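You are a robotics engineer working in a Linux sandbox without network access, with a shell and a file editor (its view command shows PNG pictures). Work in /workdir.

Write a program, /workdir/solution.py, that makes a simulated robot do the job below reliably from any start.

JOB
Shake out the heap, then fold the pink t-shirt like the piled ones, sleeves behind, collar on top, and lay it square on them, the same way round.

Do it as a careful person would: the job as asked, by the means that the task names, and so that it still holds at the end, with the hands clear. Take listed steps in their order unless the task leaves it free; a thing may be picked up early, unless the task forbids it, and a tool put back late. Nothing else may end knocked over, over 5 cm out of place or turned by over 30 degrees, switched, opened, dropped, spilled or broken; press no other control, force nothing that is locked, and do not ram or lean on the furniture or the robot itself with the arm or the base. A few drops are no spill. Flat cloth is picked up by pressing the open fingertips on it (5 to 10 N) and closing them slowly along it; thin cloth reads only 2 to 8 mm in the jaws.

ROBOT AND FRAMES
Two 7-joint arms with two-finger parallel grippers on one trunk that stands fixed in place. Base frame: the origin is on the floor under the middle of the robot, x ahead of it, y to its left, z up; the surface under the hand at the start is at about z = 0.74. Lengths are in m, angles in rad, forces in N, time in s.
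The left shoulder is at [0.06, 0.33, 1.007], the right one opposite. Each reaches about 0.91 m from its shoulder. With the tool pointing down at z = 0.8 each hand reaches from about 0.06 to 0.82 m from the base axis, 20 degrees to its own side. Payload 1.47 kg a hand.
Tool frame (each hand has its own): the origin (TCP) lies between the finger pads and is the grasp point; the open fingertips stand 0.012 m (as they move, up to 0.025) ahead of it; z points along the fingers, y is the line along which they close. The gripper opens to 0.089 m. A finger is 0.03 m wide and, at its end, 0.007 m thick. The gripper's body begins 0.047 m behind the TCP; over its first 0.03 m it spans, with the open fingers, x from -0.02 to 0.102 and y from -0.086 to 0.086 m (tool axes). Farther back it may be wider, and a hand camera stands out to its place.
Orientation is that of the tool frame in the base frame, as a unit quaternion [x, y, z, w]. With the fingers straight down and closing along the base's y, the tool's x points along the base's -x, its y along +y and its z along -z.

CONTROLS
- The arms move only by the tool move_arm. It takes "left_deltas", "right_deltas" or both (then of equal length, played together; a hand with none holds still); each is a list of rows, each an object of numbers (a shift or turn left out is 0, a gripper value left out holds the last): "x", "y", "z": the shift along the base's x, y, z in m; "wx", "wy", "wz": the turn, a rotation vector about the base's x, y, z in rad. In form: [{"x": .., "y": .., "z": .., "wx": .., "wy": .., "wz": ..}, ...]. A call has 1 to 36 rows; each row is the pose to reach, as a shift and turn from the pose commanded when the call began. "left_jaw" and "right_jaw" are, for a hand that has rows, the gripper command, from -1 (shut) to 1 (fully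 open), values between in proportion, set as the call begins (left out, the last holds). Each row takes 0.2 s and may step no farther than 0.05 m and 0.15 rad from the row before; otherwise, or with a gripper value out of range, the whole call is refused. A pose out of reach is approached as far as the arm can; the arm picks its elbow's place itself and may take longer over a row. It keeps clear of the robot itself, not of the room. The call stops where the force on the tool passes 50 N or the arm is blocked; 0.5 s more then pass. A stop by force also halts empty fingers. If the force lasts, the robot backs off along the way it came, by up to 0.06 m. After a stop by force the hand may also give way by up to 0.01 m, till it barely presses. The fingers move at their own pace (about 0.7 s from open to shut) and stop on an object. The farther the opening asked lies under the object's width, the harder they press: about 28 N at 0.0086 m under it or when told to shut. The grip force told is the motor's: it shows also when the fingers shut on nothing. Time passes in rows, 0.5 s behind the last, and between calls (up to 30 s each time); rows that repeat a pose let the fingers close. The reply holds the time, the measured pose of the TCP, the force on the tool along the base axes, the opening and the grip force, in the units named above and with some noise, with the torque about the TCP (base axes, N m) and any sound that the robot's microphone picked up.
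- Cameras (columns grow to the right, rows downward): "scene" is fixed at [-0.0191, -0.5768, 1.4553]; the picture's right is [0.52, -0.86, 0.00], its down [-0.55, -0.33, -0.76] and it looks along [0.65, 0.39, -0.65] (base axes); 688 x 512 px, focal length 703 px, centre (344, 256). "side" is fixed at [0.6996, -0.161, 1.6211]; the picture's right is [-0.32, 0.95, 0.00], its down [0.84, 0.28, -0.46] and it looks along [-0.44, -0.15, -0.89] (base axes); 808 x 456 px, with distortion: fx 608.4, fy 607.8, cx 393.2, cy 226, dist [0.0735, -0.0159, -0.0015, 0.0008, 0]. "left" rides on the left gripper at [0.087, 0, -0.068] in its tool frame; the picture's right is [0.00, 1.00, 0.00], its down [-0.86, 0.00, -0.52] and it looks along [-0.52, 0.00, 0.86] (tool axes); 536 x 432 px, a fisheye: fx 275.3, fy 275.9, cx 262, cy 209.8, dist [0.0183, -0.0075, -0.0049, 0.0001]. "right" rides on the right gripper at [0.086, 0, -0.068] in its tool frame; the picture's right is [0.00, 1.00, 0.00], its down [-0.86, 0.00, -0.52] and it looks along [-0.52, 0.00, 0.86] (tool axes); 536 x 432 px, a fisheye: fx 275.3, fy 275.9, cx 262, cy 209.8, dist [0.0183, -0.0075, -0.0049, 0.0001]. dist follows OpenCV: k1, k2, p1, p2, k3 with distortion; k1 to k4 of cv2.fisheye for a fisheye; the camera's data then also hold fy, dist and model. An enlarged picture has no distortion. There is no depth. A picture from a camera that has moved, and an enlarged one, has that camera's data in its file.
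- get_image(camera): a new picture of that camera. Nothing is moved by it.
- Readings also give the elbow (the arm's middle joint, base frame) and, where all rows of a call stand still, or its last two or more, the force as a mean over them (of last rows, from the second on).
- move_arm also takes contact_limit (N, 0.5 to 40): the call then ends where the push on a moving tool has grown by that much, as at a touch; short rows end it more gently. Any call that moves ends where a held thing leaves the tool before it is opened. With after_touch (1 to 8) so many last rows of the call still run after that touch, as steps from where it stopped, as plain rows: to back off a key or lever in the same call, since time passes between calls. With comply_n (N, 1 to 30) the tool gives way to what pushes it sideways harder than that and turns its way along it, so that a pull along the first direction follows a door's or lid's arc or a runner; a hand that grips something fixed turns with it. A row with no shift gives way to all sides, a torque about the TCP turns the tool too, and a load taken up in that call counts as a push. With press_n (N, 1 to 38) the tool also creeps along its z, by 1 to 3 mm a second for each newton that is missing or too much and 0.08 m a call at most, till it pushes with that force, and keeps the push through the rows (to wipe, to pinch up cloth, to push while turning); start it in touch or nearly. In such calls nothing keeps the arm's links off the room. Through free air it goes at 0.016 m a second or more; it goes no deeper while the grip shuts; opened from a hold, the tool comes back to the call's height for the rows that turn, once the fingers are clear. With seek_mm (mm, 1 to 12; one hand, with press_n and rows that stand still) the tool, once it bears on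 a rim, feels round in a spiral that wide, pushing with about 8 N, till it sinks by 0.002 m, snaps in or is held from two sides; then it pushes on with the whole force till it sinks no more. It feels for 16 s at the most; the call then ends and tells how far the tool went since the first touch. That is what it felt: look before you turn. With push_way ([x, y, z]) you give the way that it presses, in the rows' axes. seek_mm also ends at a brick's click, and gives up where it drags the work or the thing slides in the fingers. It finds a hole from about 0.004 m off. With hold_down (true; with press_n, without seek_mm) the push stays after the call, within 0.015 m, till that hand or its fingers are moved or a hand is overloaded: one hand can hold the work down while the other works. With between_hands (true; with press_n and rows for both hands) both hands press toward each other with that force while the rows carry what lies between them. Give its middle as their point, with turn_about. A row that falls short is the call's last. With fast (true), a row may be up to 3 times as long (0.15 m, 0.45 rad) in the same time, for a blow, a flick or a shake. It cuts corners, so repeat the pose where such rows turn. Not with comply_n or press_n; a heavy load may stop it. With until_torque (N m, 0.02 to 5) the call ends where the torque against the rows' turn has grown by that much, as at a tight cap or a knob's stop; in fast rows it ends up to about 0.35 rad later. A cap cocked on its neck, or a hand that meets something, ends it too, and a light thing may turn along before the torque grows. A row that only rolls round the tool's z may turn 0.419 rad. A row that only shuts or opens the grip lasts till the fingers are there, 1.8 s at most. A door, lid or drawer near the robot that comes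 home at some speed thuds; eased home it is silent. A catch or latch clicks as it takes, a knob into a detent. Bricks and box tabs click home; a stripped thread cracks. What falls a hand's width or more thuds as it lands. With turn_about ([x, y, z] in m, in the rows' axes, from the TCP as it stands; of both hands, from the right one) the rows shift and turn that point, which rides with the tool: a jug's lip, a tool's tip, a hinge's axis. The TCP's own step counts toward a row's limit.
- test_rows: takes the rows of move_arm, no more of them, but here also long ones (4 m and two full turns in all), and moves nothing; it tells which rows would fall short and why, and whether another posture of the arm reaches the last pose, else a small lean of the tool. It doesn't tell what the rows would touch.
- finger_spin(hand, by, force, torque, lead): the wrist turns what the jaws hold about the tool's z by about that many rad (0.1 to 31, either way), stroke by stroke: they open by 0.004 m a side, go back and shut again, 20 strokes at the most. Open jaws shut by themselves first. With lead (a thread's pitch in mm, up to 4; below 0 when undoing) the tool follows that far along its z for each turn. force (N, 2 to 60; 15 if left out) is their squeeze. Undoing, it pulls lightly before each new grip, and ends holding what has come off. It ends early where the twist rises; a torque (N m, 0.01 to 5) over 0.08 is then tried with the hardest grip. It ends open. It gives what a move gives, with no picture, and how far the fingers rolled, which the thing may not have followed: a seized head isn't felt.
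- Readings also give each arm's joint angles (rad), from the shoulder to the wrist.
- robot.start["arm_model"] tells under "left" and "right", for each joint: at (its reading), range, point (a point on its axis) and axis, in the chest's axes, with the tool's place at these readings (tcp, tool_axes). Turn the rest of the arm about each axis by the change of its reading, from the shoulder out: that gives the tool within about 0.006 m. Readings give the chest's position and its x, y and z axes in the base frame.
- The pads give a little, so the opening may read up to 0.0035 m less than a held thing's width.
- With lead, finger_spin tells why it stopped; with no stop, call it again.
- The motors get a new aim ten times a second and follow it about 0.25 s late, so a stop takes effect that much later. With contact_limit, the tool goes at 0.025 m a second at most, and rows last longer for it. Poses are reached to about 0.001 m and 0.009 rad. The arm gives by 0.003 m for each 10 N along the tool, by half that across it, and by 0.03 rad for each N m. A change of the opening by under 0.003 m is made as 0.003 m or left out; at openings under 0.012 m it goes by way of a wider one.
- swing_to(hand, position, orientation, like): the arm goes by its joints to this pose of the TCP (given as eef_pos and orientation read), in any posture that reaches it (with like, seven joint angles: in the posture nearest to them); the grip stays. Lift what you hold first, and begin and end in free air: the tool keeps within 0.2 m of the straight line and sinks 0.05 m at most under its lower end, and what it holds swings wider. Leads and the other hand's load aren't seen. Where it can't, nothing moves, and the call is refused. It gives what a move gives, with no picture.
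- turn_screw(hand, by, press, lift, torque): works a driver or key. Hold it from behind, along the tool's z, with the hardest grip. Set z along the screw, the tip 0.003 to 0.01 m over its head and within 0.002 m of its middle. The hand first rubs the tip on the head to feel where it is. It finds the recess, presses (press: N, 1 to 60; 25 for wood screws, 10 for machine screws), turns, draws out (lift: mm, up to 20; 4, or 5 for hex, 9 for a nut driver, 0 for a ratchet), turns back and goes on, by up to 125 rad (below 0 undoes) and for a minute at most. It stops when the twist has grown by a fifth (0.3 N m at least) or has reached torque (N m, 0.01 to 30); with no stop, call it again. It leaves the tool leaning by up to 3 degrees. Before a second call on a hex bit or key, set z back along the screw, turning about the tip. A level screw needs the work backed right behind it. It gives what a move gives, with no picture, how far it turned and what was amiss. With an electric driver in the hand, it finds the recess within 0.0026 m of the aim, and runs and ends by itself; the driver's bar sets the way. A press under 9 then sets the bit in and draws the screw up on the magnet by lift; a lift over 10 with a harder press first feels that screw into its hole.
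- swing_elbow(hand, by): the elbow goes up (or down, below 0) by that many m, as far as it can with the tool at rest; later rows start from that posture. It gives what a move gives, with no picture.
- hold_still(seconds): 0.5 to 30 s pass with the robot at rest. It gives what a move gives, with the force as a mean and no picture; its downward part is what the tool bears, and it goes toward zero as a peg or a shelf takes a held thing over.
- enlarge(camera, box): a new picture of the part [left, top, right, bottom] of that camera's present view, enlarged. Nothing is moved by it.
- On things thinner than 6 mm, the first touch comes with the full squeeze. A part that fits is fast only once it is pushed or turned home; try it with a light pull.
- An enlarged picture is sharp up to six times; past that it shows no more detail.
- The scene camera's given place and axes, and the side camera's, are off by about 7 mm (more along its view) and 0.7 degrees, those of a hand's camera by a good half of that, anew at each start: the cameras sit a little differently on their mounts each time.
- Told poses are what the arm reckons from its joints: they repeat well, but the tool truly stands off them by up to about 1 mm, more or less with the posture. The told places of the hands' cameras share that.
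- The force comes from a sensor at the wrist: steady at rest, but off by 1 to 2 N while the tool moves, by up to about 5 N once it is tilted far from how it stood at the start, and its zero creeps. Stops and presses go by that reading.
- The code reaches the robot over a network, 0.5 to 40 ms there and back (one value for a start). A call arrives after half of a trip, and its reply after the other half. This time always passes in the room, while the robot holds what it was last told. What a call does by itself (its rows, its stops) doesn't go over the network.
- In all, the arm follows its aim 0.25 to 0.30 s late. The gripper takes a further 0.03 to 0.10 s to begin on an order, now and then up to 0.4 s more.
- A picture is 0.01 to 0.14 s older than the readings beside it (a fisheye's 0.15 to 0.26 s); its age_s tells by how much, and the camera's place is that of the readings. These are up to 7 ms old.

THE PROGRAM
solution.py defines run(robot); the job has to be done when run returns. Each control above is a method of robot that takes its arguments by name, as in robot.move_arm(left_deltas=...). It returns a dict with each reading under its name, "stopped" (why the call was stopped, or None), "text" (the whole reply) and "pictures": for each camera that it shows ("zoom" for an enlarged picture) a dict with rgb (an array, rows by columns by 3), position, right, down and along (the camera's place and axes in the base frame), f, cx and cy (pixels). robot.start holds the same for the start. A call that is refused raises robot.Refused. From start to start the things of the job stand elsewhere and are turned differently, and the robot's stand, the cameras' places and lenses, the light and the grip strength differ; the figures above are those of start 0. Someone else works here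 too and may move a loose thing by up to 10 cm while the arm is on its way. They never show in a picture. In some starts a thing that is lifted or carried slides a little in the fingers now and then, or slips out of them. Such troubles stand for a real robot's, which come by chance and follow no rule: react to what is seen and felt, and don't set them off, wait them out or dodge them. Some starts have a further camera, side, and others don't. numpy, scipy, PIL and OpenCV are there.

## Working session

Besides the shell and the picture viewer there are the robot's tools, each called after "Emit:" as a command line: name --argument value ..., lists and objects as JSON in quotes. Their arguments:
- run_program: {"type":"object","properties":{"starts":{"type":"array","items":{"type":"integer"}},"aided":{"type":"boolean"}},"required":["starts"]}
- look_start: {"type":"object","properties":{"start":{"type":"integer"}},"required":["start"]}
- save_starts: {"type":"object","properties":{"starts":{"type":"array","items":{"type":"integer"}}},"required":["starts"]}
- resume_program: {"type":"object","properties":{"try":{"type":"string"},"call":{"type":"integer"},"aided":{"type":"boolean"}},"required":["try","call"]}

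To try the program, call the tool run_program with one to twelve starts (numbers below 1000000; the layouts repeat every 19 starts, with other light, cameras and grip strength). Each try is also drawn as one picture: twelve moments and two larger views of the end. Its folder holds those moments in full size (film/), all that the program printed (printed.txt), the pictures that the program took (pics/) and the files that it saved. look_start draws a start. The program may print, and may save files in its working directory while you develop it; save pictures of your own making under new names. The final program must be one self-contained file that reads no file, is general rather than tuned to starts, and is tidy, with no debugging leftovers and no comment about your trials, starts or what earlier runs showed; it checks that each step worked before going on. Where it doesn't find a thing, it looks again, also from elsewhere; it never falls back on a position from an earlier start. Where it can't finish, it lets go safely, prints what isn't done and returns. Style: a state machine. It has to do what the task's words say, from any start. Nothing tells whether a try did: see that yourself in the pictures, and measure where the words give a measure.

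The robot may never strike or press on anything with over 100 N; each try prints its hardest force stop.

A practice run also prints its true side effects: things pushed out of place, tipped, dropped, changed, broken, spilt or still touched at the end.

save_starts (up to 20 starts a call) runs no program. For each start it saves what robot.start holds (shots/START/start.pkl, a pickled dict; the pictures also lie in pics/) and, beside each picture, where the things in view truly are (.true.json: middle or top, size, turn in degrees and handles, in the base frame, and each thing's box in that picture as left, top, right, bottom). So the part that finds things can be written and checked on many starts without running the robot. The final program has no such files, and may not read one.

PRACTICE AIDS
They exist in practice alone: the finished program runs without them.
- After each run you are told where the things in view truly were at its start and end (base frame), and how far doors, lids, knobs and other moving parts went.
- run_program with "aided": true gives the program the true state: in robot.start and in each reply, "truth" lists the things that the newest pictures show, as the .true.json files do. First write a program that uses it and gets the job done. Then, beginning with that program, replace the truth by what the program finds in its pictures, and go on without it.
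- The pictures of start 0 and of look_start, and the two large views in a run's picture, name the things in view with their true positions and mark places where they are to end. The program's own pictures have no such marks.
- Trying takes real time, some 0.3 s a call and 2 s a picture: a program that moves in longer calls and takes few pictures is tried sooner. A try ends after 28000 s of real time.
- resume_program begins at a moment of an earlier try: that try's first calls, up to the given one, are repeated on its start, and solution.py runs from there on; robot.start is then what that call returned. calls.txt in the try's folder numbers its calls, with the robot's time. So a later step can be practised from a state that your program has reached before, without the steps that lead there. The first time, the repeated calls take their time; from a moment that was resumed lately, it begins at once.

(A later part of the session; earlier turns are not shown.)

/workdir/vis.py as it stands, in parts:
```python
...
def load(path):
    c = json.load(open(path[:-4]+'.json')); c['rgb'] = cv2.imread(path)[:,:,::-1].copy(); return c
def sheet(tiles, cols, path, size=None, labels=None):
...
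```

View /workdir/runs/002_start0/film.png

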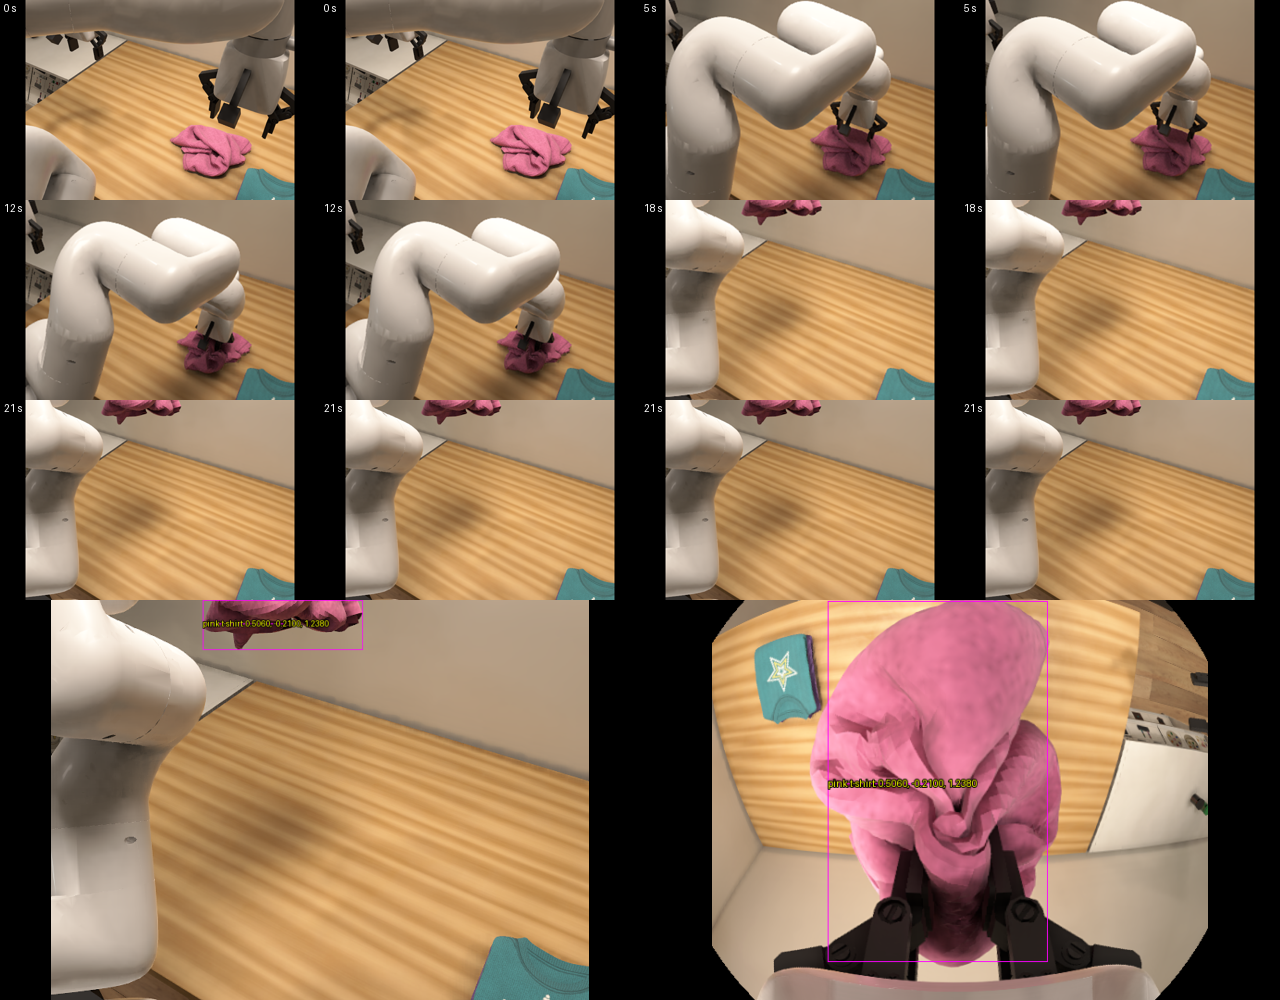

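```bash
cd /workdir; tail -25 runs/002_start0/printed.txt | cut -c1-250; ps aux | head -20; cat > kin.py <<'EOF'
import numpy as np, pickle
from scipy.spatial.transform import Rotation as Rot
d=pickle.load(open('/workdir/shots/0/start.pkl','rb'))
def fk(m,q):
    R=np.eye(3); t=np.zeros(3); P=[];A=[]
    for i in range(7):
        a=np.array(m['axis'][i]); a=a/np.linalg.norm(a); p=np.array(m['point'][i])
        P.append(R@p+t); A.append(R@a)
        Ri=Rot.from_rotvec(a*(q[i]-m['at'][i])).as_matrix()
        t=t+R@(p-Ri@p); R=R@Ri
    return R@np.array(m['tcp'])+t, R@np.array(m['tool_axes']).T, np.array(P), np.array(A)
if __name__=='__main__':
    for h in('left','right'):
        p,R,P,A=fk(d['arm_model'][h],np.zeros(7)); print(h,p.round(3));print(R.round(3));print(np.c_[P,A].round(3))
EOF
python3 kin.py
```

```text
left_joint angles: [0.414, -0.321, 0.063, 2.126, 0.021, 1.335, -2.672]
left_elbow: [0.0199, 0.3441, 1.302]
right_eef_pos: [0.5603, -0.415, 0.7791]
right_orientation: [-0.002, 1.0, 0.001, 0.005]
right_force: [0.4, 1.5, 16.3]
right_mean force: [-0.13, 1.46, 13.22]
right_wrist_torque: [0.1, 0.03, 0.0]
right_finger_gap: 0.0228
right_gripper_force: 26.0
right_joint angles: [-0.349, 0.414, 0.182, 2.1, -0.119, 0.627, 3.051]
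right_elbow: [0.218, -0.3781, 1.2542]
right joints allow a turn about the tool's z of: [0.698, -6.283]
chest position: [-0.0003, 0.0002, 1.0069]
chest axes: [[1.0, 0.0, 0.0003], [0.0, 1.0, -0.0003], [-0.0003, 0.0003, 1.0]]
  [move_arm t=18.1 real 53.5] stop=None l [0.4  0.15 1.05] F[0.4, 0.2, -0.2] gap 0.0888 | r [ 0.506 -0.206  1.277] F[0.3, 0.2, -1.0] gap 0.0204 []
  [move_arm t=21.0 real 29.6] stop=None l [0.432 0.213 1.019] F[0.1, 0.2, -0.2] gap 0.0888 | r [ 0.506 -0.206  1.277] F[0.1, -0.1, -0.6] gap 0.0204 []
pic 1.5932838916778564
   truth {'name': 'pink t-shirt', 'centre': [0.506, -0.21, 1.238], 'corners': [[0.417, -0.242, 1.237], [0.563, -0.278, 1.192], [0.592, -0.197, 1.254], [0.413, -0.161, 1.21]], 'top_z': 1.294, 'own_corners': [[0.524, -0.21, 1.24], [0.496, -0.211, 1.184
pic 1.6946446895599365
   truth {'name': 'pink t-shirt', 'centre': [0.506, -0.21, 1.238], 'corners': [[0.417, -0.242, 1.237], [0.563, -0.278, 1.192], [0.592, -0.197, 1.254], [0.413, -0.161, 1.21]], 'top_z': 1.294, 'own_corners': [[0.524, -0.21, 1.24], [0.496, -0.211, 1.184
pic 1.4479429721832275
   truth {'name': 'pink t-shirt', 'centre': [0.506, -0.21, 1.238], 'corners': [[0.417, -0.242, 1.237], [0.563, -0.278, 1.191], [0.592, -0.197, 1.254], [0.413, -0.16, 1.21]], 'top_z': 1.294, 'own_corners': [[0.524, -0.21, 1.24], [0.496, -0.211, 1.184]
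pic 1.5308053493499756
   truth {'name': 'pink t-shirt', 'centre': [0.506, -0.21, 1.238], 'corners': [[0.417, -0.242, 1.237], [0.562, -0.277, 1.191], [0.592, -0.197, 1.254], [0.413, -0.16, 1.21]], 'top_z': 1.294, 'own_corners': [[0.524, -0.21, 1.24], [0.496, -0.211, 1.184]
taken
USER       PID %CPU %MEM    VSZ   RSS TTY      STAT START   TIME COMMAND
root         1  0.5  0.2  61696 10852 ?        S<Ll 04:34   0:03 /process_api --firecracker-init --addr 0.0.0.0:2024 --max-ws-buffer-size 32768 --block-local-connections --log-vsock-port 5002 --control-vsock-port 5001 --listen-vsock-port 2024 --tcp-readiness-only --auth-required
root         2  0.0  0.0      0     0 ?        S    04:34   0:00 [kthreadd]
root         3  0.0  0.0      0     0 ?        S    04:34   0:00 [pool_workqueue_release]
root         4  0.0  0.0      0     0 ?        I<   04:34   0:00 [kworker/R-rcu_gp]
root         5  0.0  0.0      0     0 ?        I<   04:34   0:00 [kworker/R-sync_wq]
root         6  0.0  0.0      0     0 ?        I<   04:34   0:00 [kworker/R-kvfree_rcu_reclaim]
root         7  0.0  0.0      0     0 ?        I<   04:34   0:00 [kworker/R-slub_flushwq]
root         8  0.0  0.0      0     0 ?        I<   04:34   0:00 [kworker/R-netns]
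root        10  0.0  0.0      0     0 ?        I<   04:34   0:00 [kworker/0:0H-kblockd]
root        11  0.0  0.0      0     0 ?        I    04:34   0:00 [kworker/0:1-virtio_vsock]
root        12  0.0  0.0      0     0 ?        I    04:34   0:00 [kworker/u8:0-ext4-rsv-conversion]
root        13  0.0  0.0      0     0 ?        I<   04:34   0:00 [kworker/R-mm_percpu_wq]
root        14  0.0  0.0      0     0 ?        S    04:34   0:00 [ksoftirqd/0]
root        15  0.0  0.0      0     0 ?        R    04:34   0:00 [rcu_preempt]
root        16  0.0  0.0      0     0 ?        S    04:34   0:00 [rcu_exp_par_gp_kthread_worker/0]
root        17  0.0  0.0      0     0 ?        S    04:34   0:00 [rcu_exp_gp_kthread_worker]
root        18  0.0  0.0      0     0 ?        S    04:34   0:00 [migration/0]
root        19  0.0  0.0      0     0 ?        I<   04:34   0:00 [kworker/R-vmap_drain]
root        20  0.0  0.0      0     0 ?        I<   04:34   0:00 [kworker/R-vmap_drain_helpers]
left [-0.041  0.33   0.882]
[[-1.  0.  0.]
 [-0. -1.  0.]
 [ 0.  0.  1.]]
[[ 0.06   0.33   0.     0.     0.    -1.   ]
 [ 0.06   0.33   0.     0.     1.     0.   ]
 [ 0.06   0.33   0.293 -0.     0.    -1.   ]
 [ 0.113  0.33   0.293  0.     1.     0.   ]
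 [ 0.035  0.33   0.635 -0.    -0.    -1.   ]
 [ 0.035  0.33   0.635 -0.     1.    -0.   ]
 [-0.041  0.33   0.733 -0.    -0.    -1.   ]]
right [-0.041 -0.33   0.882]
[[-1. -0.  0.]
 [ 0. -1.  0.]
 [ 0.  0.  1.]]
[[ 0.06  -0.33   0.     0.     0.     1.   ]
 [ 0.06  -0.33   0.    -0.     1.     0.   ]
 [ 0.06  -0.33   0.293  0.     0.     1.   ]
 [ 0.113 -0.33   0.293 -0.     1.    -0.   ]
 [ 0.035 -0.33   0.635  0.     0.     1.   ]
 [ 0.035 -0.33   0.635 -0.     1.    -0.   ]
 [-0.041 -0.33   0.732  0.     0.     1.   ]]
```

```bash
cd /workdir; which gcc cc g++ clang tcc; python3 -c "import numba" ; python3 -c "import skimage"; python3 -c "import matplotlib"; python3 -c "import torch"; ls $(python3 -c "import numpy,os;print(os.path.dirname(os.path.dirname(numpy.__file__)))")
cat > lib0.py <<'EOF'
import time, math, os, json
import numpy as np, cv2
from scipy.spatial.transform import Rotation as Rot
HANDS=('left','right')
SH={'left':np.array([0.06,0.33]),'right':np.array([0.06,-0.33])}
R0=Rot.from_matrix(np.diag([1.,-1,-1]))
def wrap(a): return (a+np.pi)%(2*np.pi)-np.pi
def unit(a): return np.array([math.cos(a),math.sin(a)])
def ang(v): return math.atan2(v[1],v[0])
def azim(h,p): return ang(np.asarray(p)[:2]-SH[h])
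# pose = [x,y,z, leanx, leany, spin]; lean = direction (rad) to which the fingers point from straight down; spin = direction of the camera side
def rot_of(q): return Rot.from_rotvec([q[4],-q[3],0])*Rot.from_rotvec([0,0,q[5]])*R0
def pose_of(h,p,r):
    z=r.apply([0,0,1.]); n=np.hypot(z[0],z[1]); l=z[:2]/max(n,1e-9)*math.atan2(n,-z[2])
    x=(Rot.from_rotvec([l[1],-l[0],0]).inv()*r).apply([1.,0,0]); a=azim(h,np.asarray(p)-0.25*z)
    return np.r_[p,l,a+wrap(ang(x)-a)]
def P(h,p,spin=None,out=0.,lean=None):
    a=azim(h,p); spin=a if spin is None else a+wrap(spin-a)
    return np.r_[p,out*unit(a) if lean is None else lean,spin]
def jawcmd(w): return float(np.clip(w/0.0888*2-1,-1,1))
def startno(): return int(os.getcwd().split('start')[-1].split('_')[0])
class Rig:
    def __init__(s,robot): s.r=robot; s.last=dict(robot.start); s.t0=time.time()
    def pos(s,h): return np.array(s.last[h+'_eef_pos'])
    def rot(s,h): return Rot.from_quat(s.last[h+'_orientation'])
    def pose(s,h): return pose_of(h,s.pos(h),s.rot(h))
    def call(s,name,**k):
        t=time.time(); o=getattr(s.r,name)(**k); s.last.update(o)
        if name not in('get_image','enlarge','test_rows'):
            print(f" [{name[:4]} t={o.get('time')} r{time.time()-t:.0f}] "+' | '.join(f"{h[0]} {np.round(s.pos(h),3)} Fz{s.last[h+'_force'][2]} g{s.last[h+'_finger_gap']}" for h in HANDS),(o.get('stopped') or '')[:60],flush=True)
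            for l in o['text'].split('\n'):
                if not l.startswith(('left_','right_','chest','time','taken','stopped','truth')) and 'joints allow' not in l: print('     >',l[:300])
        return o
    def look(s,cam):
        o=s.call('get_image',camera=cam); return o['pictures'][cam]
    def truth(s,show=True):
        T=s.last.get('truth',[]); T=T if isinstance(T,list) else T.get('things',[])
        for t in T:
            if 'pink' in t['name']:
                if show: print('   truth',{k:t[k] for k in('own_corners','neck','lies_open','top_z') if k in t})
                return t
    def rows(s,paths,**k):
        n=max(len(p) for p in paths.values()); o=None
        for a in range(0,n,36):
            args={}
            for h,p in paths.items():
                p=list(p)+[p[-1]]*(n-len(p)); p0,r0=s.pos(h),s.rot(h)
                args[h+'_deltas']=[dict(zip(('x','y','z','wx','wy','wz'),map(float,np.r_[q[:3]-p0,(rot_of(q)*r0.inv()).as_rotvec()]))) for q in p[a:a+36]]
            o=s.call('move_arm',**args,**k)
            if o['stopped']: break
        for h,p in paths.items():
            e=np.linalg.norm(p[-1][:3]-s.pos(h)); er=(rot_of(p[-1])*s.rot(h).inv()).magnitude()
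            if (e>0.006 or er>0.04) and not o['stopped']: print('   SHORT',h,round(e,3),round(er,2),s.last[h+'_joint angles'])
        return o
    def plan(s,ways,step=0.048,turn=0.14):
        ways={h:([w] if isinstance(w,np.ndarray) else w) for h,w in ways.items()}
        cur={h:s.pose(h) for h in ways}; paths={h:[] for h in ways}
        for i in range(max(len(w) for w in ways.values())):
            nxt={h:w[min(i,len(w)-1)] for h,w in ways.items()}
            n=max(1,*[math.ceil(max(np.linalg.norm(nxt[h][:3]-cur[h][:3])/step,np.linalg.norm(nxt[h][3:]-cur[h][3:])*1.05/turn)) for h in ways])
            while True:
                seg={h:[cur[h]+(nxt[h]-cur[h])*j/n for j in range(n+1)] for h in ways}
                if all((rot_of(a)*rot_of(b).inv()).magnitude()<=turn for h in ways for a,b in zip(seg[h],seg[h][1:])): break
                n+=1
            for h in ways: paths[h]+=seg[h][1:]
            cur=nxt
        return paths
    def go(s,step=0.048,turn=0.14,hold=0,**k):
        ways={h:k.pop(h) for h in HANDS if h in k}
        if k.get('fast'): step*=3; turn*=3
        paths=s.plan(ways,step,turn)
        for h in paths: paths[h]+=[paths[h][-1]]*hold
        return s.rows(paths,**k)
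    def jaw(s,n=1,**k):
        args={}
        for h in HANDS:
            if h in k: args[h+'_jaw']=k.pop(h); args[h+'_deltas']=[{'x':0.}]*n
        return s.call('move_arm',**args,**k)
def up(q,dz): q=q.copy(); q[2]+=dz; return q
def at(q,p): q=q.copy(); q[:len(p)]=p; return q
EOF
cat > solution.py <<'EOF'
import sys
sys.path.insert(0,'/workdir')
from lib0 import *
def run(robot):
    g=Rig(robot); t=g.truth(); n=startno()//19
    c=np.array(t['centre']); C=np.array(t['corners'])
    k=[2,3,0,1][n%4]
    d=c[:2]-C[k,:2]; d/=np.linalg.norm(d); p=C[k,:2]+d*0.025
    h='right'
    a=azim(h,p); sp=ang(d); 
    if abs(wrap(sp-a))>np.pi/2: sp+=np.pi
    q=P(h,np.r_[p,0.85],sp)
    g.go(right=[up(q,0.1),q],left=P('left',[0.42,0.25,1.1],-np.pi/2+0.3,lean=[0,-0.3]),right_jaw=jawcmd(0.045),fast=True)
    print(g.call('test_rows',right_deltas=[{'z':0.3},{'z':0.6},{'z':0.6,'wy':-0.8}]).get('text'))
    g.go(right=at(q,np.r_[p,0.785]))
    g.go(right=at(q,np.r_[p,0.75]),contact_limit=6,step=0.01)
    g.look('right')
    g.jaw(right=-1,press_n=7)
    q=g.pose(h)
    top=P(h,[0.52,-0.22,1.40],q[5],out=0.9)
    g.go(right=[up(q,0.25),top])
    g.go(left=P('left',[0.5,0.25,1.05],-np.pi/2,lean=[0,-1.9]),fast=True)
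    g.look('left'); g.truth()
    g.rows({h:[up(top,-0.13),up(top,-0.13),top,top]*3},fast=True)
    g.look('left'); g.truth()
    g.go(left=P('left',[0.42,0.25,1.15],-np.pi/2+0.3,lean=[0,-0.3]),right=P(h,[0.5,0.0,1.33],q[5],out=0.8),fast=True)
    g.go(right=[P(h,[0.5,0.0,1.2],q[5],out=0.5),P(h,[0.5,-0.42,0.79],q[5])],left=P('left',[0.45,0.0,1.2],-np.pi/2+0.3,lean=[0,-0.2]))
    g.look('left'); g.truth()
EOF
(while true; do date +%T; ps aux --sort=-%cpu | head -4 | cut -c1-150; sleep 30; done > /tmp/ps.log 2>&1 &)
```

```text
OpenGL
PIL
__pycache__
absl
absl_py-2.2.2.dist-info
etils
etils-1.12.0.dist-info
fsspec
fsspec-2024.12.0.dist-info
glfw
glfw-2.10.0.dist-info
importlib_resources
importlib_resources-6.4.4.dist-info
mujoco
mujoco-3.10.0.dist-info
mujoco.libs
numpy
numpy-2.3.5.dist-info
numpy.libs
pillow-12.3.0.dist-info
pillow.libs
pyopengl-3.1.10.dist-info
scipy
scipy-1.16.1.dist-info
scipy.libs
typing_extensions-4.15.0.dist-info
typing_extensions.py
zipp
zipp-3.21.0.dist-info
which: no gcc in (/usr/local/sbin:/usr/local/bin:/usr/sbin:/usr/bin:/sbin:/bin)
which: no cc in (/usr/local/sbin:/usr/local/bin:/usr/sbin:/usr/bin:/sbin:/bin)
which: no g++ in (/usr/local/sbin:/usr/local/bin:/usr/sbin:/usr/bin:/sbin:/bin)
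which: no clang in (/usr/local/sbin:/usr/local/bin:/usr/sbin:/usr/bin:/sbin:/bin)
which: no tcc in (/usr/local/sbin:/usr/local/bin:/usr/sbin:/usr/bin:/sbin:/bin)
Traceback (most recent call last):
  File "<string>", line 1, in <module>
    import numba
ModuleNotFoundError: No module named 'numba'
Traceback (most recent call last):
  File "<string>", line 1, in <module>
    import skimage
ModuleNotFoundError: No module named 'skimage'
Traceback (most recent call last):
  File "<string>", line 1, in <module>
    import matplotlib
ModuleNotFoundError: No module named 'matplotlib'
Traceback (most recent call last):
  File "<string>", line 1, in <module>
    import torch
ModuleNotFoundError: No module named 'torch'
```

Emit:
run_program --starts '[0,19,38,57]' --aided true

```text
start 0: the program ran to its end; ended at 24 s after 14 calls; force stops 1, the hardest at 64 N; side effects: tee is still touched; picture: runs/003_start0/film.png
truly, at the start (base frame, m): pink t-shirt middle [0.555, -0.416, 0.766], its own corners (two of the hem, then the upper outer ends) [[0.572, -0.425, 0.741], [0.543, -0.364, 0.741], [0.525, -0.326, 0.745], [0.614, -0.496, 0.741]], the middle of its top edge [0.565, -0.302, 0.741], 23% lying open; folded teal t-shirt middle [0.441, -0.633, 0.771], turned -89.0 degrees; folded purple t-shirt middle [0.448, -0.632, 0.75], turned -90.0 degrees
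truly, at the end (base frame, m): pink t-shirt middle [0.518, -0.035, 1.005], its own corners (two of the hem, then the upper outer ends) [[0.581, -0.059, 0.952], [0.457, -0.085, 0.796], [0.514, -0.016, 0.798], [0.53, -0.022, 1.204]], the middle of its top edge [0.581, -0.046, 1.019], 10% lying open
   truth {'own_corners': [[0.572, -0.425, 0.741], [0.543, -0.364, 0.741], [0.525, -0.326, 0.745], [0.614, -0.496, 0.741]], 'neck': [0.565, -0.302, 0.741], 'lies_open': 0.23, 'top_z': 0.813}
 [move t=2.2 r2] l [0.419 0.251 1.1  ] Fz-0.1 g0.0888 | r [ 0.63  -0.496  0.854] Fz1.3 g0.0452 
right hand would fall short: row 2, 3 (row 2: the arm is stretched; short by 0.296 m and 0.0 rad; no clear posture reaches the last pose from here; it does with the tool turned by [-0.017, -0.524, -0.017] rad about the base axes)
 [move t=3.4 r3] l [0.42 0.25 1.1 ] Fz0.0 g0.0888 | r [ 0.626 -0.499  0.78 ] Fz-0.1 g0.0452 
 [move t=5.0 r8] l [0.42 0.25 1.1 ] Fz0.0 g0.0888 | r [ 0.628 -0.498  0.768] Fz2.4 g0.0452 stopped in row 4 (right hand): the force on the tool changed
 [move t=10.7 r37] l [0.42 0.25 1.1 ] Fz0.0 g0.0888 | r [ 0.628 -0.5    0.769] Fz6.6 g0.0072 
 [move t=14.7 r24] l [0.42 0.25 1.1 ] Fz0.2 g0.0888 | r [ 0.519 -0.219  1.395] Fz-1.1 g0.0068 
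 [move t=16.3 r8] l [0.5  0.25 1.05] Fz0.1 g0.0888 | r [ 0.519 -0.219  1.396] Fz-0.2 g0.0068 
   truth {'own_corners': [[0.59, -0.234, 1.114], [0.468, -0.217, 0.954], [0.54, -0.143, 0.961], [0.536, -0.203, 1.372]], 'neck': [0.584, -0.22, 1.179], 'lies_open': 0.12, 'top_z': 1.401}
 [move t=19.6 r18] l [0.5  0.25 1.05] Fz0.1 g0.0888 | r [ 0.52 -0.22  1.4 ] Fz-0.6 g0.0064 
   truth {'own_corners': [[0.583, -0.228, 1.113], [0.451, -0.219, 0.958], [0.529, -0.141, 0.964], [0.537, -0.204, 1.376]], 'neck': [0.581, -0.219, 1.182], 'lies_open': 0.12, 'top_z': 1.405}
 [move t=22.1 r11] l [0.42  0.249 1.149] Fz-0.1 g0.0888 | r [5.00e-01 1.00e-03 1.33e+00] Fz-0.6 g0.0064 
 [move t=24.0 r9] l [0.454 0.047 1.182] Fz0.2 g0.0888 | r [ 0.52  -0.038  1.231] Fz-1.8 g0.0064 stopped in row 7 (right hand): the force on the tool passed 
     > stops so far: 1, the hardest at 64 N
   truth {'own_corners': [[0.581, -0.065, 0.954], [0.462, -0.086, 0.795], [0.519, -0.019, 0.798], [0.529, -0.02, 1.204]], 'neck': [0.579, -0.043, 1.018], 'lies_open': 0.11, 'top_z': 1.228}

start 19: the program ran to its end; ended at 27 s after 14 calls; force stops 1, the hardest at 56 N; side effects: tee is still touched; picture: runs/003_start19/film.png
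truly, at the start (base frame, m): pink t-shirt middle [0.555, -0.416, 0.766], its own corners (two of the hem, then the upper outer ends) [[0.572, -0.425, 0.741], [0.543, -0.364, 0.741], [0.525, -0.326, 0.745], [0.614, -0.496, 0.741]], the middle of its top edge [0.565, -0.302, 0.741], 23% lying open; folded teal t-shirt middle [0.441, -0.633, 0.771], turned -89.0 degrees; folded purple t-shirt middle [0.448, -0.632, 0.75], turned -90.0 degrees
truly, at the end (base frame, m): pink t-shirt middle [0.513, -0.055, 1.067], its own corners (two of the hem, then the upper outer ends) [[0.493, -0.116, 0.882], [0.49, -0.072, 0.873], [0.523, -0.033, 0.981], [0.552, -0.067, 1.042]], the middle of its top edge [0.532, 0.021, 1.206], 11% lying open
   truth {'own_corners': [[0.572, -0.425, 0.741], [0.543, -0.364, 0.741], [0.525, -0.326, 0.745], [0.614, -0.496, 0.741]], 'neck': [0.565, -0.302, 0.741], 'lies_open': 0.23, 'top_z': 0.813}
 [move t=3.9 r2] l [0.42 0.25 1.1 ] Fz-0.3 g0.0889 | r [ 0.589 -0.333  0.851] Fz0.2 g0.0448 
right hand would fall short: row 2, 3 (row 2: the arm is stretched; short by 0.226 m and 0.0 rad; another posture of the arm reaches the last pose)
 [move t=5.6 r6] l [0.42 0.25 1.1 ] Fz-0.1 g0.0889 | r [ 0.589 -0.336  0.784] Fz0.4 g0.0448 
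 [move t=7.3 r9] l [0.42 0.25 1.1 ] Fz-0.1 g0.0889 | r [ 0.591 -0.334  0.768] Fz2.9 g0.0448 stopped in row 4 (right hand): the force on the tool changed
 [move t=12.9 r39] l [0.42 0.25 1.1 ] Fz-0.1 g0.0889 | r [ 0.591 -0.334  0.77 ] Fz7.1 g0.0068 
 [move t=17.2 r24] l [0.42 0.25 1.1 ] Fz-0.1 g0.0889 | r [ 0.518 -0.221  1.396] Fz-0.2 g0.0061 
 [move t=19.5 r10] l [0.5   0.251 1.05 ] Fz0.4 g0.0889 | r [ 0.519 -0.221  1.396] Fz-0.4 g0.0061 
   truth {'own_corners': [[0.524, -0.31, 1.051], [0.522, -0.248, 1.041], [0.541, -0.192, 1.151], [0.579, -0.247, 1.215]], 'neck': [0.552, -0.168, 1.372], 'lies_open': 0.12, 'top_z': 1.397}
 [move t=22.8 r17] l [0.5   0.251 1.05 ] Fz0.1 g0.0889 | r [ 0.52  -0.22   1.401] Fz-0.7 g0.0061 
   truth {'own_corners': [[0.501, -0.306, 1.051], [0.505, -0.252, 1.041], [0.539, -0.204, 1.152], [0.572, -0.245, 1.217]], 'neck': [0.552, -0.167, 1.375], 'lies_open': 0.12, 'top_z': 1.402}
 [move t=25.1 r10] l [0.42  0.248 1.15 ] Fz-0.1 g0.0889 | r [5.000e-01 1.000e-03 1.329e+00] Fz-0.1 g0.0061 
 [move t=26.9 r11] l [0.454 0.062 1.176] Fz0.0 g0.0889 | r [ 0.517 -0.039  1.237] Fz-1.5 g0.0061 stopped in row 7 (right hand): the force on the tool passed 
     > stops so far: 1, the hardest at 56 N
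   truth {'own_corners': [[0.493, -0.117, 0.883], [0.489, -0.073, 0.874], [0.522, -0.032, 0.981], [0.552, -0.067, 1.043]], 'neck': [0.531, 0.021, 1.206], 'lies_open': 0.11, 'top_z': 1.235}

start 38: the program ran to its end; ended at 25 s after 14 calls; force stops 1, the hardest at 61 N; side effects: tee is still touched; picture: runs/003_start38/film.png
truly, at the start (base frame, m): pink t-shirt middle [0.555, -0.417, 0.766], its own corners (two of the hem, then the upper outer ends) [[0.572, -0.425, 0.741], [0.543, -0.365, 0.741], [0.525, -0.327, 0.745], [0.614, -0.496, 0.741]], the middle of its top edge [0.565, -0.302, 0.741], 23% lying open; folded teal t-shirt middle [0.441, -0.633, 0.771], turned -89.0 degrees; folded purple t-shirt middle [0.448, -0.632, 0.75], turned -90.0 degrees
truly, at the end (base frame, m): pink t-shirt middle [0.554, -0.05, 1.001], its own corners (two of the hem, then the upper outer ends) [[0.525, 0.008, 1.08], [0.562, 0.013, 1.157], [0.633, -0.087, 0.892], [0.499, -0.045, 0.806]], the middle of its top edge [0.586, -0.059, 0.844], 13% lying open
   truth {'own_corners': [[0.572, -0.425, 0.741], [0.543, -0.365, 0.741], [0.525, -0.327, 0.745], [0.614, -0.496, 0.741]], 'neck': [0.565, -0.302, 0.741], 'lies_open': 0.23, 'top_z': 0.813}
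 [move t=3.1 r2] l [0.42 0.25 1.1 ] Fz0.2 g0.0889 | r [ 0.47  -0.382  0.85 ] Fz0.3 g0.0452 
right hand would fall short: row 2, 3 (row 2: the arm is stretched; short by 0.136 m and 0.0 rad; another posture of the arm reaches the last pose)
 [move t=4.1 r2] l [0.42 0.25 1.1 ] Fz0.0 g0.0889 | r [ 0.471 -0.381  0.786] Fz0.4 g0.0452 
 [move t=5.8 r9] l [0.42 0.25 1.1 ] Fz-0.2 g0.0889 | r [ 0.471 -0.382  0.77 ] Fz4.4 g0.0369 stopped in row 3 (right hand): the force on the tool changed
 [move t=11.4 r31] l [0.42 0.25 1.1 ] Fz-0.4 g0.0889 | r [ 0.471 -0.382  0.77 ] Fz6.7 g0.006 
 [move t=15.7 r23] l [0.42 0.25 1.1 ] Fz-0.4 g0.0889 | r [ 0.518 -0.22   1.396] Fz-0.4 g0.0044 
 [move t=17.2 r7] l [0.5  0.25 1.05] Fz-2.2 g0.0889 | r [ 0.519 -0.219  1.397] Fz0.5 g0.0044 
   truth {'own_corners': [[0.567, -0.146, 1.265], [0.57, -0.166, 1.348], [0.659, -0.238, 1.078], [0.5, -0.19, 0.992]], 'neck': [0.602, -0.229, 1.028], 'lies_open': 0.13, 'top_z': 1.403}
 [move t=21.2 r17] l [0.5  0.25 1.05] Fz-2.1 g0.0889 | r [ 0.52  -0.219  1.4  ] Fz-0.5 g0.0044 
   truth {'own_corners': [[0.552, -0.167, 1.257], [0.569, -0.173, 1.345], [0.634, -0.276, 1.076], [0.518, -0.186, 0.986]], 'neck': [0.59, -0.231, 1.026], 'lies_open': 0.11, 'top_z': 1.406}
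 [move t=23.6 r9] l [0.419 0.249 1.149] Fz-0.1 g0.0889 | r [ 0.5   -0.002  1.33 ] Fz-0.5 g0.0044 
 [move t=25.4 r8] l [0.454 0.052 1.175] Fz-1.8 g0.0889 | r [ 0.524 -0.036  1.235] Fz-1.1 g0.0044 stopped in row 7 (right hand): the force on the tool passed 
     > stops so far: 1, the hardest at 61 N
   truth {'own_corners': [[0.523, 0.01, 1.082], [0.562, 0.013, 1.157], [0.634, -0.088, 0.894], [0.501, -0.047, 0.806]], 'neck': [0.587, -0.059, 0.844], 'lies_open': 0.13, 'top_z': 1.227}

start 57: the program ran to its end; ended at 21 s after 14 calls; force stops 1, the hardest at 68 N; side effects: tee is still touched; picture: runs/003_start57/film.png
truly, at the start (base frame, m): pink t-shirt middle [0.555, -0.417, 0.766], its own corners (two of the hem, then the upper outer ends) [[0.572, -0.425, 0.741], [0.543, -0.365, 0.741], [0.525, -0.327, 0.745], [0.614, -0.496, 0.741]], the middle of its top edge [0.565, -0.302, 0.741], 23% lying open; folded teal t-shirt middle [0.441, -0.633, 0.771], turned -89.0 degrees; folded purple t-shirt middle [0.448, -0.632, 0.75], turned -90.0 degrees
truly, at the end (base frame, m): pink t-shirt middle [0.541, 0.014, 1.156], its own corners (two of the hem, then the upper outer ends) [[0.563, 0.009, 1.11], [0.514, 0.002, 1.085], [0.491, 0.032, 1.06], [0.612, 0.05, 1.032]], the middle of its top edge [0.46, 0.089, 1.093], 15% lying open
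   truth {'own_corners': [[0.572, -0.425, 0.741], [0.543, -0.365, 0.741], [0.525, -0.327, 0.745], [0.614, -0.496, 0.741]], 'neck': [0.565, -0.302, 0.741], 'lies_open': 0.23, 'top_z': 0.813}
 [move t=3.3 r2] l [0.419 0.25  1.1  ] Fz0.1 g0.0888 | r [ 0.502 -0.471  0.85 ] Fz0.3 g0.0452 
right hand would fall short: row 2, 3 (row 2: the arm is stretched; short by 0.17 m and 0.0 rad; another posture of the arm reaches the last pose)
 [move t=4.4 r4] l [0.419 0.25  1.1  ] Fz0.5 g0.0888 | r [ 0.502 -0.47   0.785] Fz0.1 g0.0452 
 [move t=6.1 r11] l [0.419 0.25  1.1  ] Fz0.2 g0.0888 | r [ 0.504 -0.471  0.77 ] Fz2.6 g0.0452 stopped in row 4 (right hand): the force on the tool changed
 [move t=7.8 r12] l [0.419 0.25  1.1  ] Fz0.0 g0.0888 | r [ 0.504 -0.472  0.77 ] Fz7.5 g0.0088 
 [move t=11.6 r26] l [0.419 0.25  1.1  ] Fz0.3 g0.0888 | r [ 0.518 -0.22   1.395] Fz-0.5 g0.0081 
 [move t=13.1 r10] l [0.5   0.251 1.05 ] Fz-0.8 g0.0888 | r [ 0.518 -0.219  1.396] Fz-0.2 g0.0081 
   truth {'own_corners': [[0.596, -0.194, 1.294], [0.55, -0.189, 1.252], [0.529, -0.179, 1.237], [0.648, -0.188, 1.221]], 'neck': [0.515, -0.106, 1.234], 'lies_open': 0.14, 'top_z': 1.422}
 [move t=16.4 r22] l [0.5  0.25 1.05] Fz-0.6 g0.0888 | r [ 0.52 -0.22  1.4 ] Fz-0.8 g0.0081 
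   truth {'own_corners': [[0.589, -0.196, 1.292], [0.552, -0.21, 1.256], [0.537, -0.191, 1.224], [0.635, -0.183, 1.216]], 'neck': [0.504, -0.128, 1.23], 'lies_open': 0.13, 'top_z': 1.426}
 [move t=18.8 r14] l [0.42  0.25  1.149] Fz0.1 g0.0888 | r [ 0.5  -0.    1.33] Fz-0.4 g0.0081 
 [move t=20.6 r12] l [0.457 0.056 1.173] Fz-3.3 g0.0888 | r [ 0.523 -0.038  1.236] Fz-2.7 g0.0081 stopped in row 7 (right hand): the force on the tool passed 
     > stops so far: 1, the hardest at 68 N
   truth {'own_corners': [[0.563, 0.011, 1.11], [0.514, 0.001, 1.085], [0.492, 0.029, 1.059], [0.614, 0.05, 1.032]], 'neck': [0.46, 0.088, 1.091], 'lies_open': 0.15, 'top_z': 1.26}
```

```bash
cd /workdir; head -40 /tmp/ps.log | cut -c1-130 | grep -v USER | head -24; pkill -f "ps aux" ; ls -la --time-style=full-iso runs/003*/calls.txt runs/003*/solution.py; ls runs/003_start0/pics; python3 -c "
from vis import *
import glob
T=[];L=[]
for s in (0,19,38,57):
    for f in sorted(glob.glob(f'runs/003_start{s}/pics/*.png')):
        if '000_' in f: continue
        T.append(load(f)['rgb']); L.append(f'{s} '+f.split('/')[-1])
sheet(T,4,'v/a.jpg',(400,322),L)
"
```

```text
04:46:01
root         1  0.4  0.2  61696 10940 ?        S<Ll 04:34   0:03 /process_api --firecracker-init --addr 0.0.0.0:2024 --max-ws-buff
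root        35  0.0  0.0      0     0 ?        I    04:34   0:00 [kworker/u8:1-ext4-rsv-conversion]
04:46:31
04:47:01
04:47:31
agent     1155  500  0.1   7112  4220 ?        R    04:47   0:00 ps aux --sort=-%cpu
04:48:01
04:48:31
root         1  0.4  0.3  66888 14780 ?        S<Ll 04:34   0:03 /process_api --firecracker-init --addr 0.0.0.0:2024 --max-ws-buff
-rw-r--r-- 1 agent agent  257 1970-01-01 00:00:00.000000000 +0000 runs/003_start0/calls.txt
-rw-r--r-- 1 agent agent 1316 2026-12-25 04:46:22.982703049 +0000 runs/003_start0/solution.py
-rw-r--r-- 1 agent agent  257 1970-01-01 00:00:00.000000000 +0000 runs/003_start19/calls.txt
-rw-r--r-- 1 agent agent 1316 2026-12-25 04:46:21.618655859 +0000 runs/003_start19/solution.py
-rw-r--r-- 1 agent agent  257 1970-01-01 00:00:00.000000000 +0000 runs/003_start38/calls.txt
-rw-r--r-- 1 agent agent 1316 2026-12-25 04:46:23.455481750 +0000 runs/003_start38/solution.py
-rw-r--r-- 1 agent agent  256 1970-01-01 00:00:00.000000000 +0000 runs/003_start57/calls.txt
-rw-r--r-- 1 agent agent 1316 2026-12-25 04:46:20.824264960 +0000 runs/003_start57/solution.py
000_left.json
000_left.png
000_right.json
000_right.png
000_scene.json
000_scene.png
000_side.json
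000_side.png
006_right.json
006_right.png
012_left.json
012_left.png
014_left.json
014_left.png
018_left.json
018_left.png
```

View /workdir/v/a.jpg

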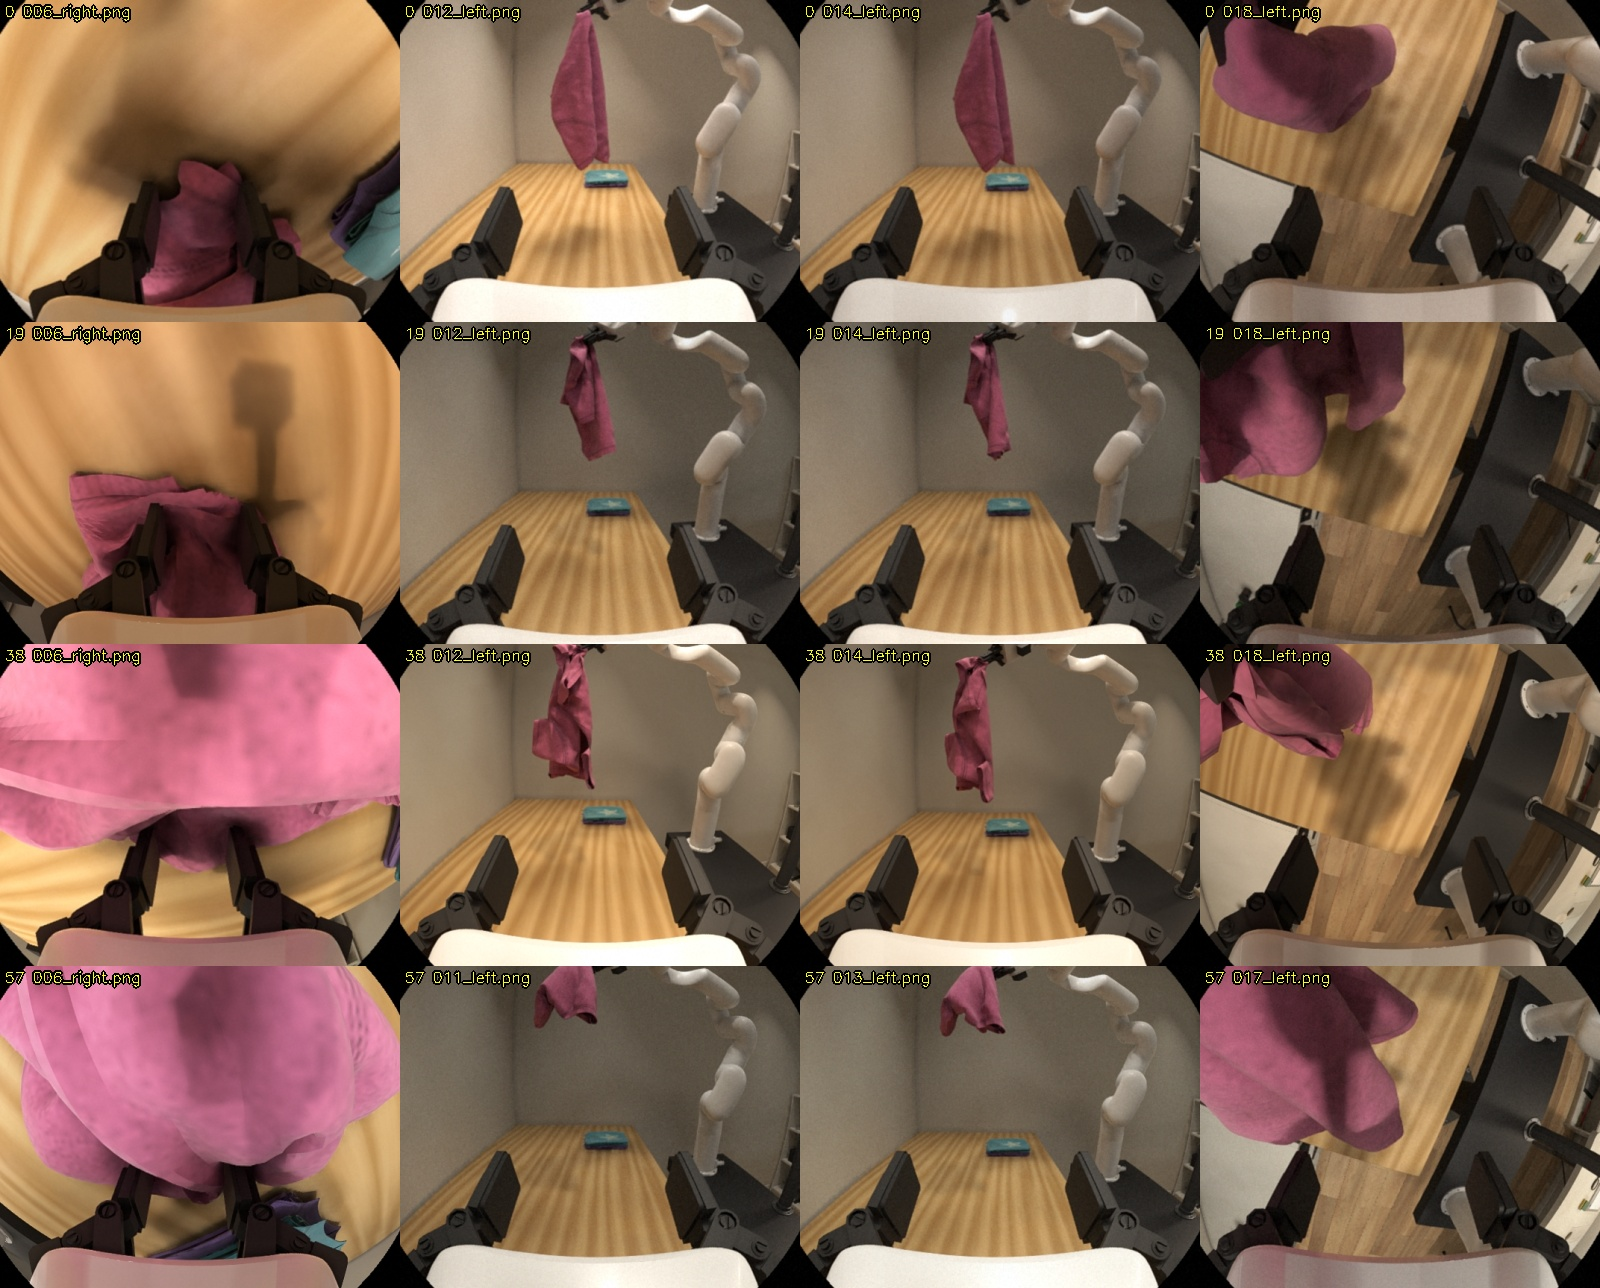

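```bash
cd /workdir
python3 - <<'EOF'
s=open('/workdir/lib0.py').read()
s=s.replace("class Rig:","""_log=None
def log(*a):
    global _log
    if _log is None: _log=open('log.txt','a')
    print(*a,file=_log,flush=True)
def wrist(h,q):
    z=rot_of(q).apply([0,0,1.]); c=q[:3]-0.247*z; S=np.r_[SH[h],1.007]
    a=np.r_[unit(azim(h,c)),0]; side=np.cross([0,0,1],a); n=np.cross(z,side); n/=np.linalg.norm(n)
    return c-0.076*n,S
def reach(h,q):
    W,S=wrist(h,q); return np.linalg.norm(W-S)
def Q(h,p,spin=None,out=0.,lim=0.625):
    while out<1.6 and reach(h,P(h,p,spin,out))>lim: out+=0.02
    return P(h,p,spin,out)
def spheres(h,q):
    R=rot_of(q); W,S=wrist(h,q)
    T=np.array([[0,0,0.005,.028],[0,.03,-.045,.035],[0,-.03,-.045,.035],[0,.025,-.09,.045],[0,-.025,-.09,.045],[.087,0,-.068,.028],[.06,0,-.1,.02],[-.045,0,-.09,.025],[0,0,-.14,.055],[0,0,-.19,.06],[0,0,-.25,.06]])
    B=np.c_[R.apply(T[:,:3])+q[:3],T[:,3]]
    d=W-S; L=min(np.linalg.norm(d),0.648); e=d/np.linalg.norm(d); a=(0.2977**2-0.351**2+L*L)/(2*L)
    u=np.array([0,0,1.])-e*e[2]; E=S+a*e+math.sqrt(max(0.2977**2-a*a,0))*u/np.linalg.norm(u)
    A=[np.r_[W+(E-W)*t,0.075] for t in np.linspace(0,1,6)]+[np.r_[E+(S-E)*t,0.08] for t in (.25,.5,.75)]
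    return np.vstack([B,A])
def gap(ql,qr):
    A,B=spheres('left',ql),spheres('right',qr)
    return (np.linalg.norm(A[:,None,:3]-B[None,:,:3],axis=2)-A[:,None,3]-B[None,:,3]).min()
class Rig:""")
s=s.replace("print(f\" [{name[:4]}","log(f\" [{s.n} {name[:4]}").replace(",flush=True)\n            for l",")\n            for l").replace("print('     >'","log('     >'").replace("print('   truth'","log('   truth'").replace("print('   SHORT'","log('   SHORT'")
s=s.replace("s.t0=time.time()","s.t0=time.time(); s.n=0; np.set_printoptions(suppress=True)").replace("s.last.update(o)\n","s.last.update(o); s.n+=1\n")
s=s.replace("        n=max(len(p) for p in paths.values()); o=None\n","""        n=max(len(p) for p in paths.values()); o=None
        full={h:(list(paths[h])+[paths[h][-1]]*(n-len(paths[h])) if h in paths else [s.pose(h)]*n) for h in HANDS}
        m=min(gap(a,b) for a,b in zip(full['left'],full['right']))
        if m<0.03: log('   CLOSE',round(m,3))
        if m<-0.005: raise RuntimeError('arms would meet')
""")
s+='''
def pinch_spin(h,d,pref=None):
    pref=0. if pref is None else pref
    return d if abs(wrap(d-pref))<=np.pi/2 else d+np.pi
def pinch(g,qs,w=0.045,z=0.785,press=7):
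    g.go(**{h:[at(q,np.r_[q[:2],0.87]),at(q,np.r_[q[:2],z])] for h,q in qs.items()},**{h+'_jaw':jawcmd(w) for h in qs})
    for h,q in qs.items():
        g.go(**{h:at(q,np.r_[q[:2],0.75])},contact_limit=4,step=0.01)
    g.jaw(**{h:-1 for h in qs},press_n=press)
def view(h,c,z=1.22,spin=None):
    spin=azim(h,c) if spin is None else spin
    return P(h,np.r_[np.asarray(c)[:2]-0.05*unit(spin),z],spin,lean=0.25*unit(spin))
PARK={'left':P('left',[0.36,0.42,1.1],0.),'right':P('right',[0.36,-0.5,1.1],0.)}
'''
open('/workdir/lib0.py','w').write(s)
EOF
cat > solution.py <<'EOF'
import sys
sys.path.insert(0,'/workdir')
from lib0 import *
def run(robot):
    g=Rig(robot); t=g.truth(); n=startno()//19
    c=np.array(t['centre']); C=np.array(t['corners'])
    d=c[:2]-C[2,:2]; d/=np.linalg.norm(d); p=C[2,:2]+d*0.025
    h='right'
    q=P(h,np.r_[p,0.95],pinch_spin(h,ang(d),azim(h,p)))
    g.go(right=q,left=PARK['left'],fast=True)
    pinch(g,{h:q})
    q=g.pose(h)
    g.go(right=[up(q,0.25),Q(h,[0.5,0.1,1.25],0.)])
    g.go(right=[Q(h,[0.5,0.1,1.17],0.),Q(h,[0.5,-0.1,0.9],0.),Q(h,[0.5,-0.33,0.80],0.)])
    g.go(left=view('left',[0.5,0.03]),fast=True)
    g.look('left'); t=g.truth()
    O=np.array(t['own_corners']); k=[2,1][n%2]
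    d=np.mean(O[:,:2],0)-O[k,:2]; d/=np.linalg.norm(d); p=O[k,:2]+d*0.018
    q=P('left',np.r_[p,0.9],pinch_spin('left',ang(d),np.pi/2))
    pinch(g,{'left':q},w=0.04)
    D=[0.37,0.38][n%2]; yc=-0.1
    def both(x,z,D=D): return dict(left=Q('left',[x,yc+D/2,z],q[5]),right=Q('right',[x,yc-D/2,z],0.))
    def seq(*w): return {h:[both(*a)[h] for a in w] for h in HANDS}
    g.go(**seq((0.55,1.0,D-0.04),(0.62,1.2,D-0.02)))
    for DD in (D,D+0.015,D+0.03):
        g.go(**both(0.62,1.2,DD),hold=2); log(g.last['left_force'],g.last['right_force'])
        if abs(g.last['left_force'][1]-g.last['right_force'][1])>3: break
    D=DD
    g.look('left'); g.look('scene'); g.truth()
    g.go(**seq(*[(0.62,1.08,D),(0.62,1.08,D),(0.62,1.2,D),(0.62,1.2,D)]*2),fast=True)
    if n//2==0: g.go(**seq((0.68,1.12,D),(0.66,1.05,D),(0.45,0.84,D),(0.32,0.78,D)))
    else: g.go(**seq((0.33,1.15,D),(0.33,1.05,D),(0.54,0.84,D),(0.68,0.78,D)))
    g.jaw(left=0,right=0)
    g.go(left=up(g.pose('left'),0.1),right=up(g.pose('right'),0.1))
    g.go(left=view('left',[0.5,yc],spin=-np.pi/2),right=PARK['right'],fast=True,left_jaw=1)
    g.look('left'); g.truth()
    g.call('enlarge',camera='left',box=[130,10,400,260])
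EOF
cat > sh.py <<'EOF'
import sys,glob
from vis import *
# sh.py pattern [cols] [w]
T=[];L=[]
for d in sorted(glob.glob('runs/'+sys.argv[1]),key=lambda d:int(d.split('start')[1].split('_')[0])):
    for f in sorted(glob.glob(d+'/pics/*.png')):
        if '000_' in f: continue
        T.append(cv2.imread(f)[:,:,::-1]); L.append(d.split('start')[1]+' '+f.split('/')[-1][:-4])
c=int(sys.argv[2]) if len(sys.argv)>2 else 4; w=int(sys.argv[3]) if len(sys.argv)>3 else 1400//c
sheet(T,c,'v/a.jpg',(w,int(w*0.8)),L)
EOF
```

```text
(no output)
```

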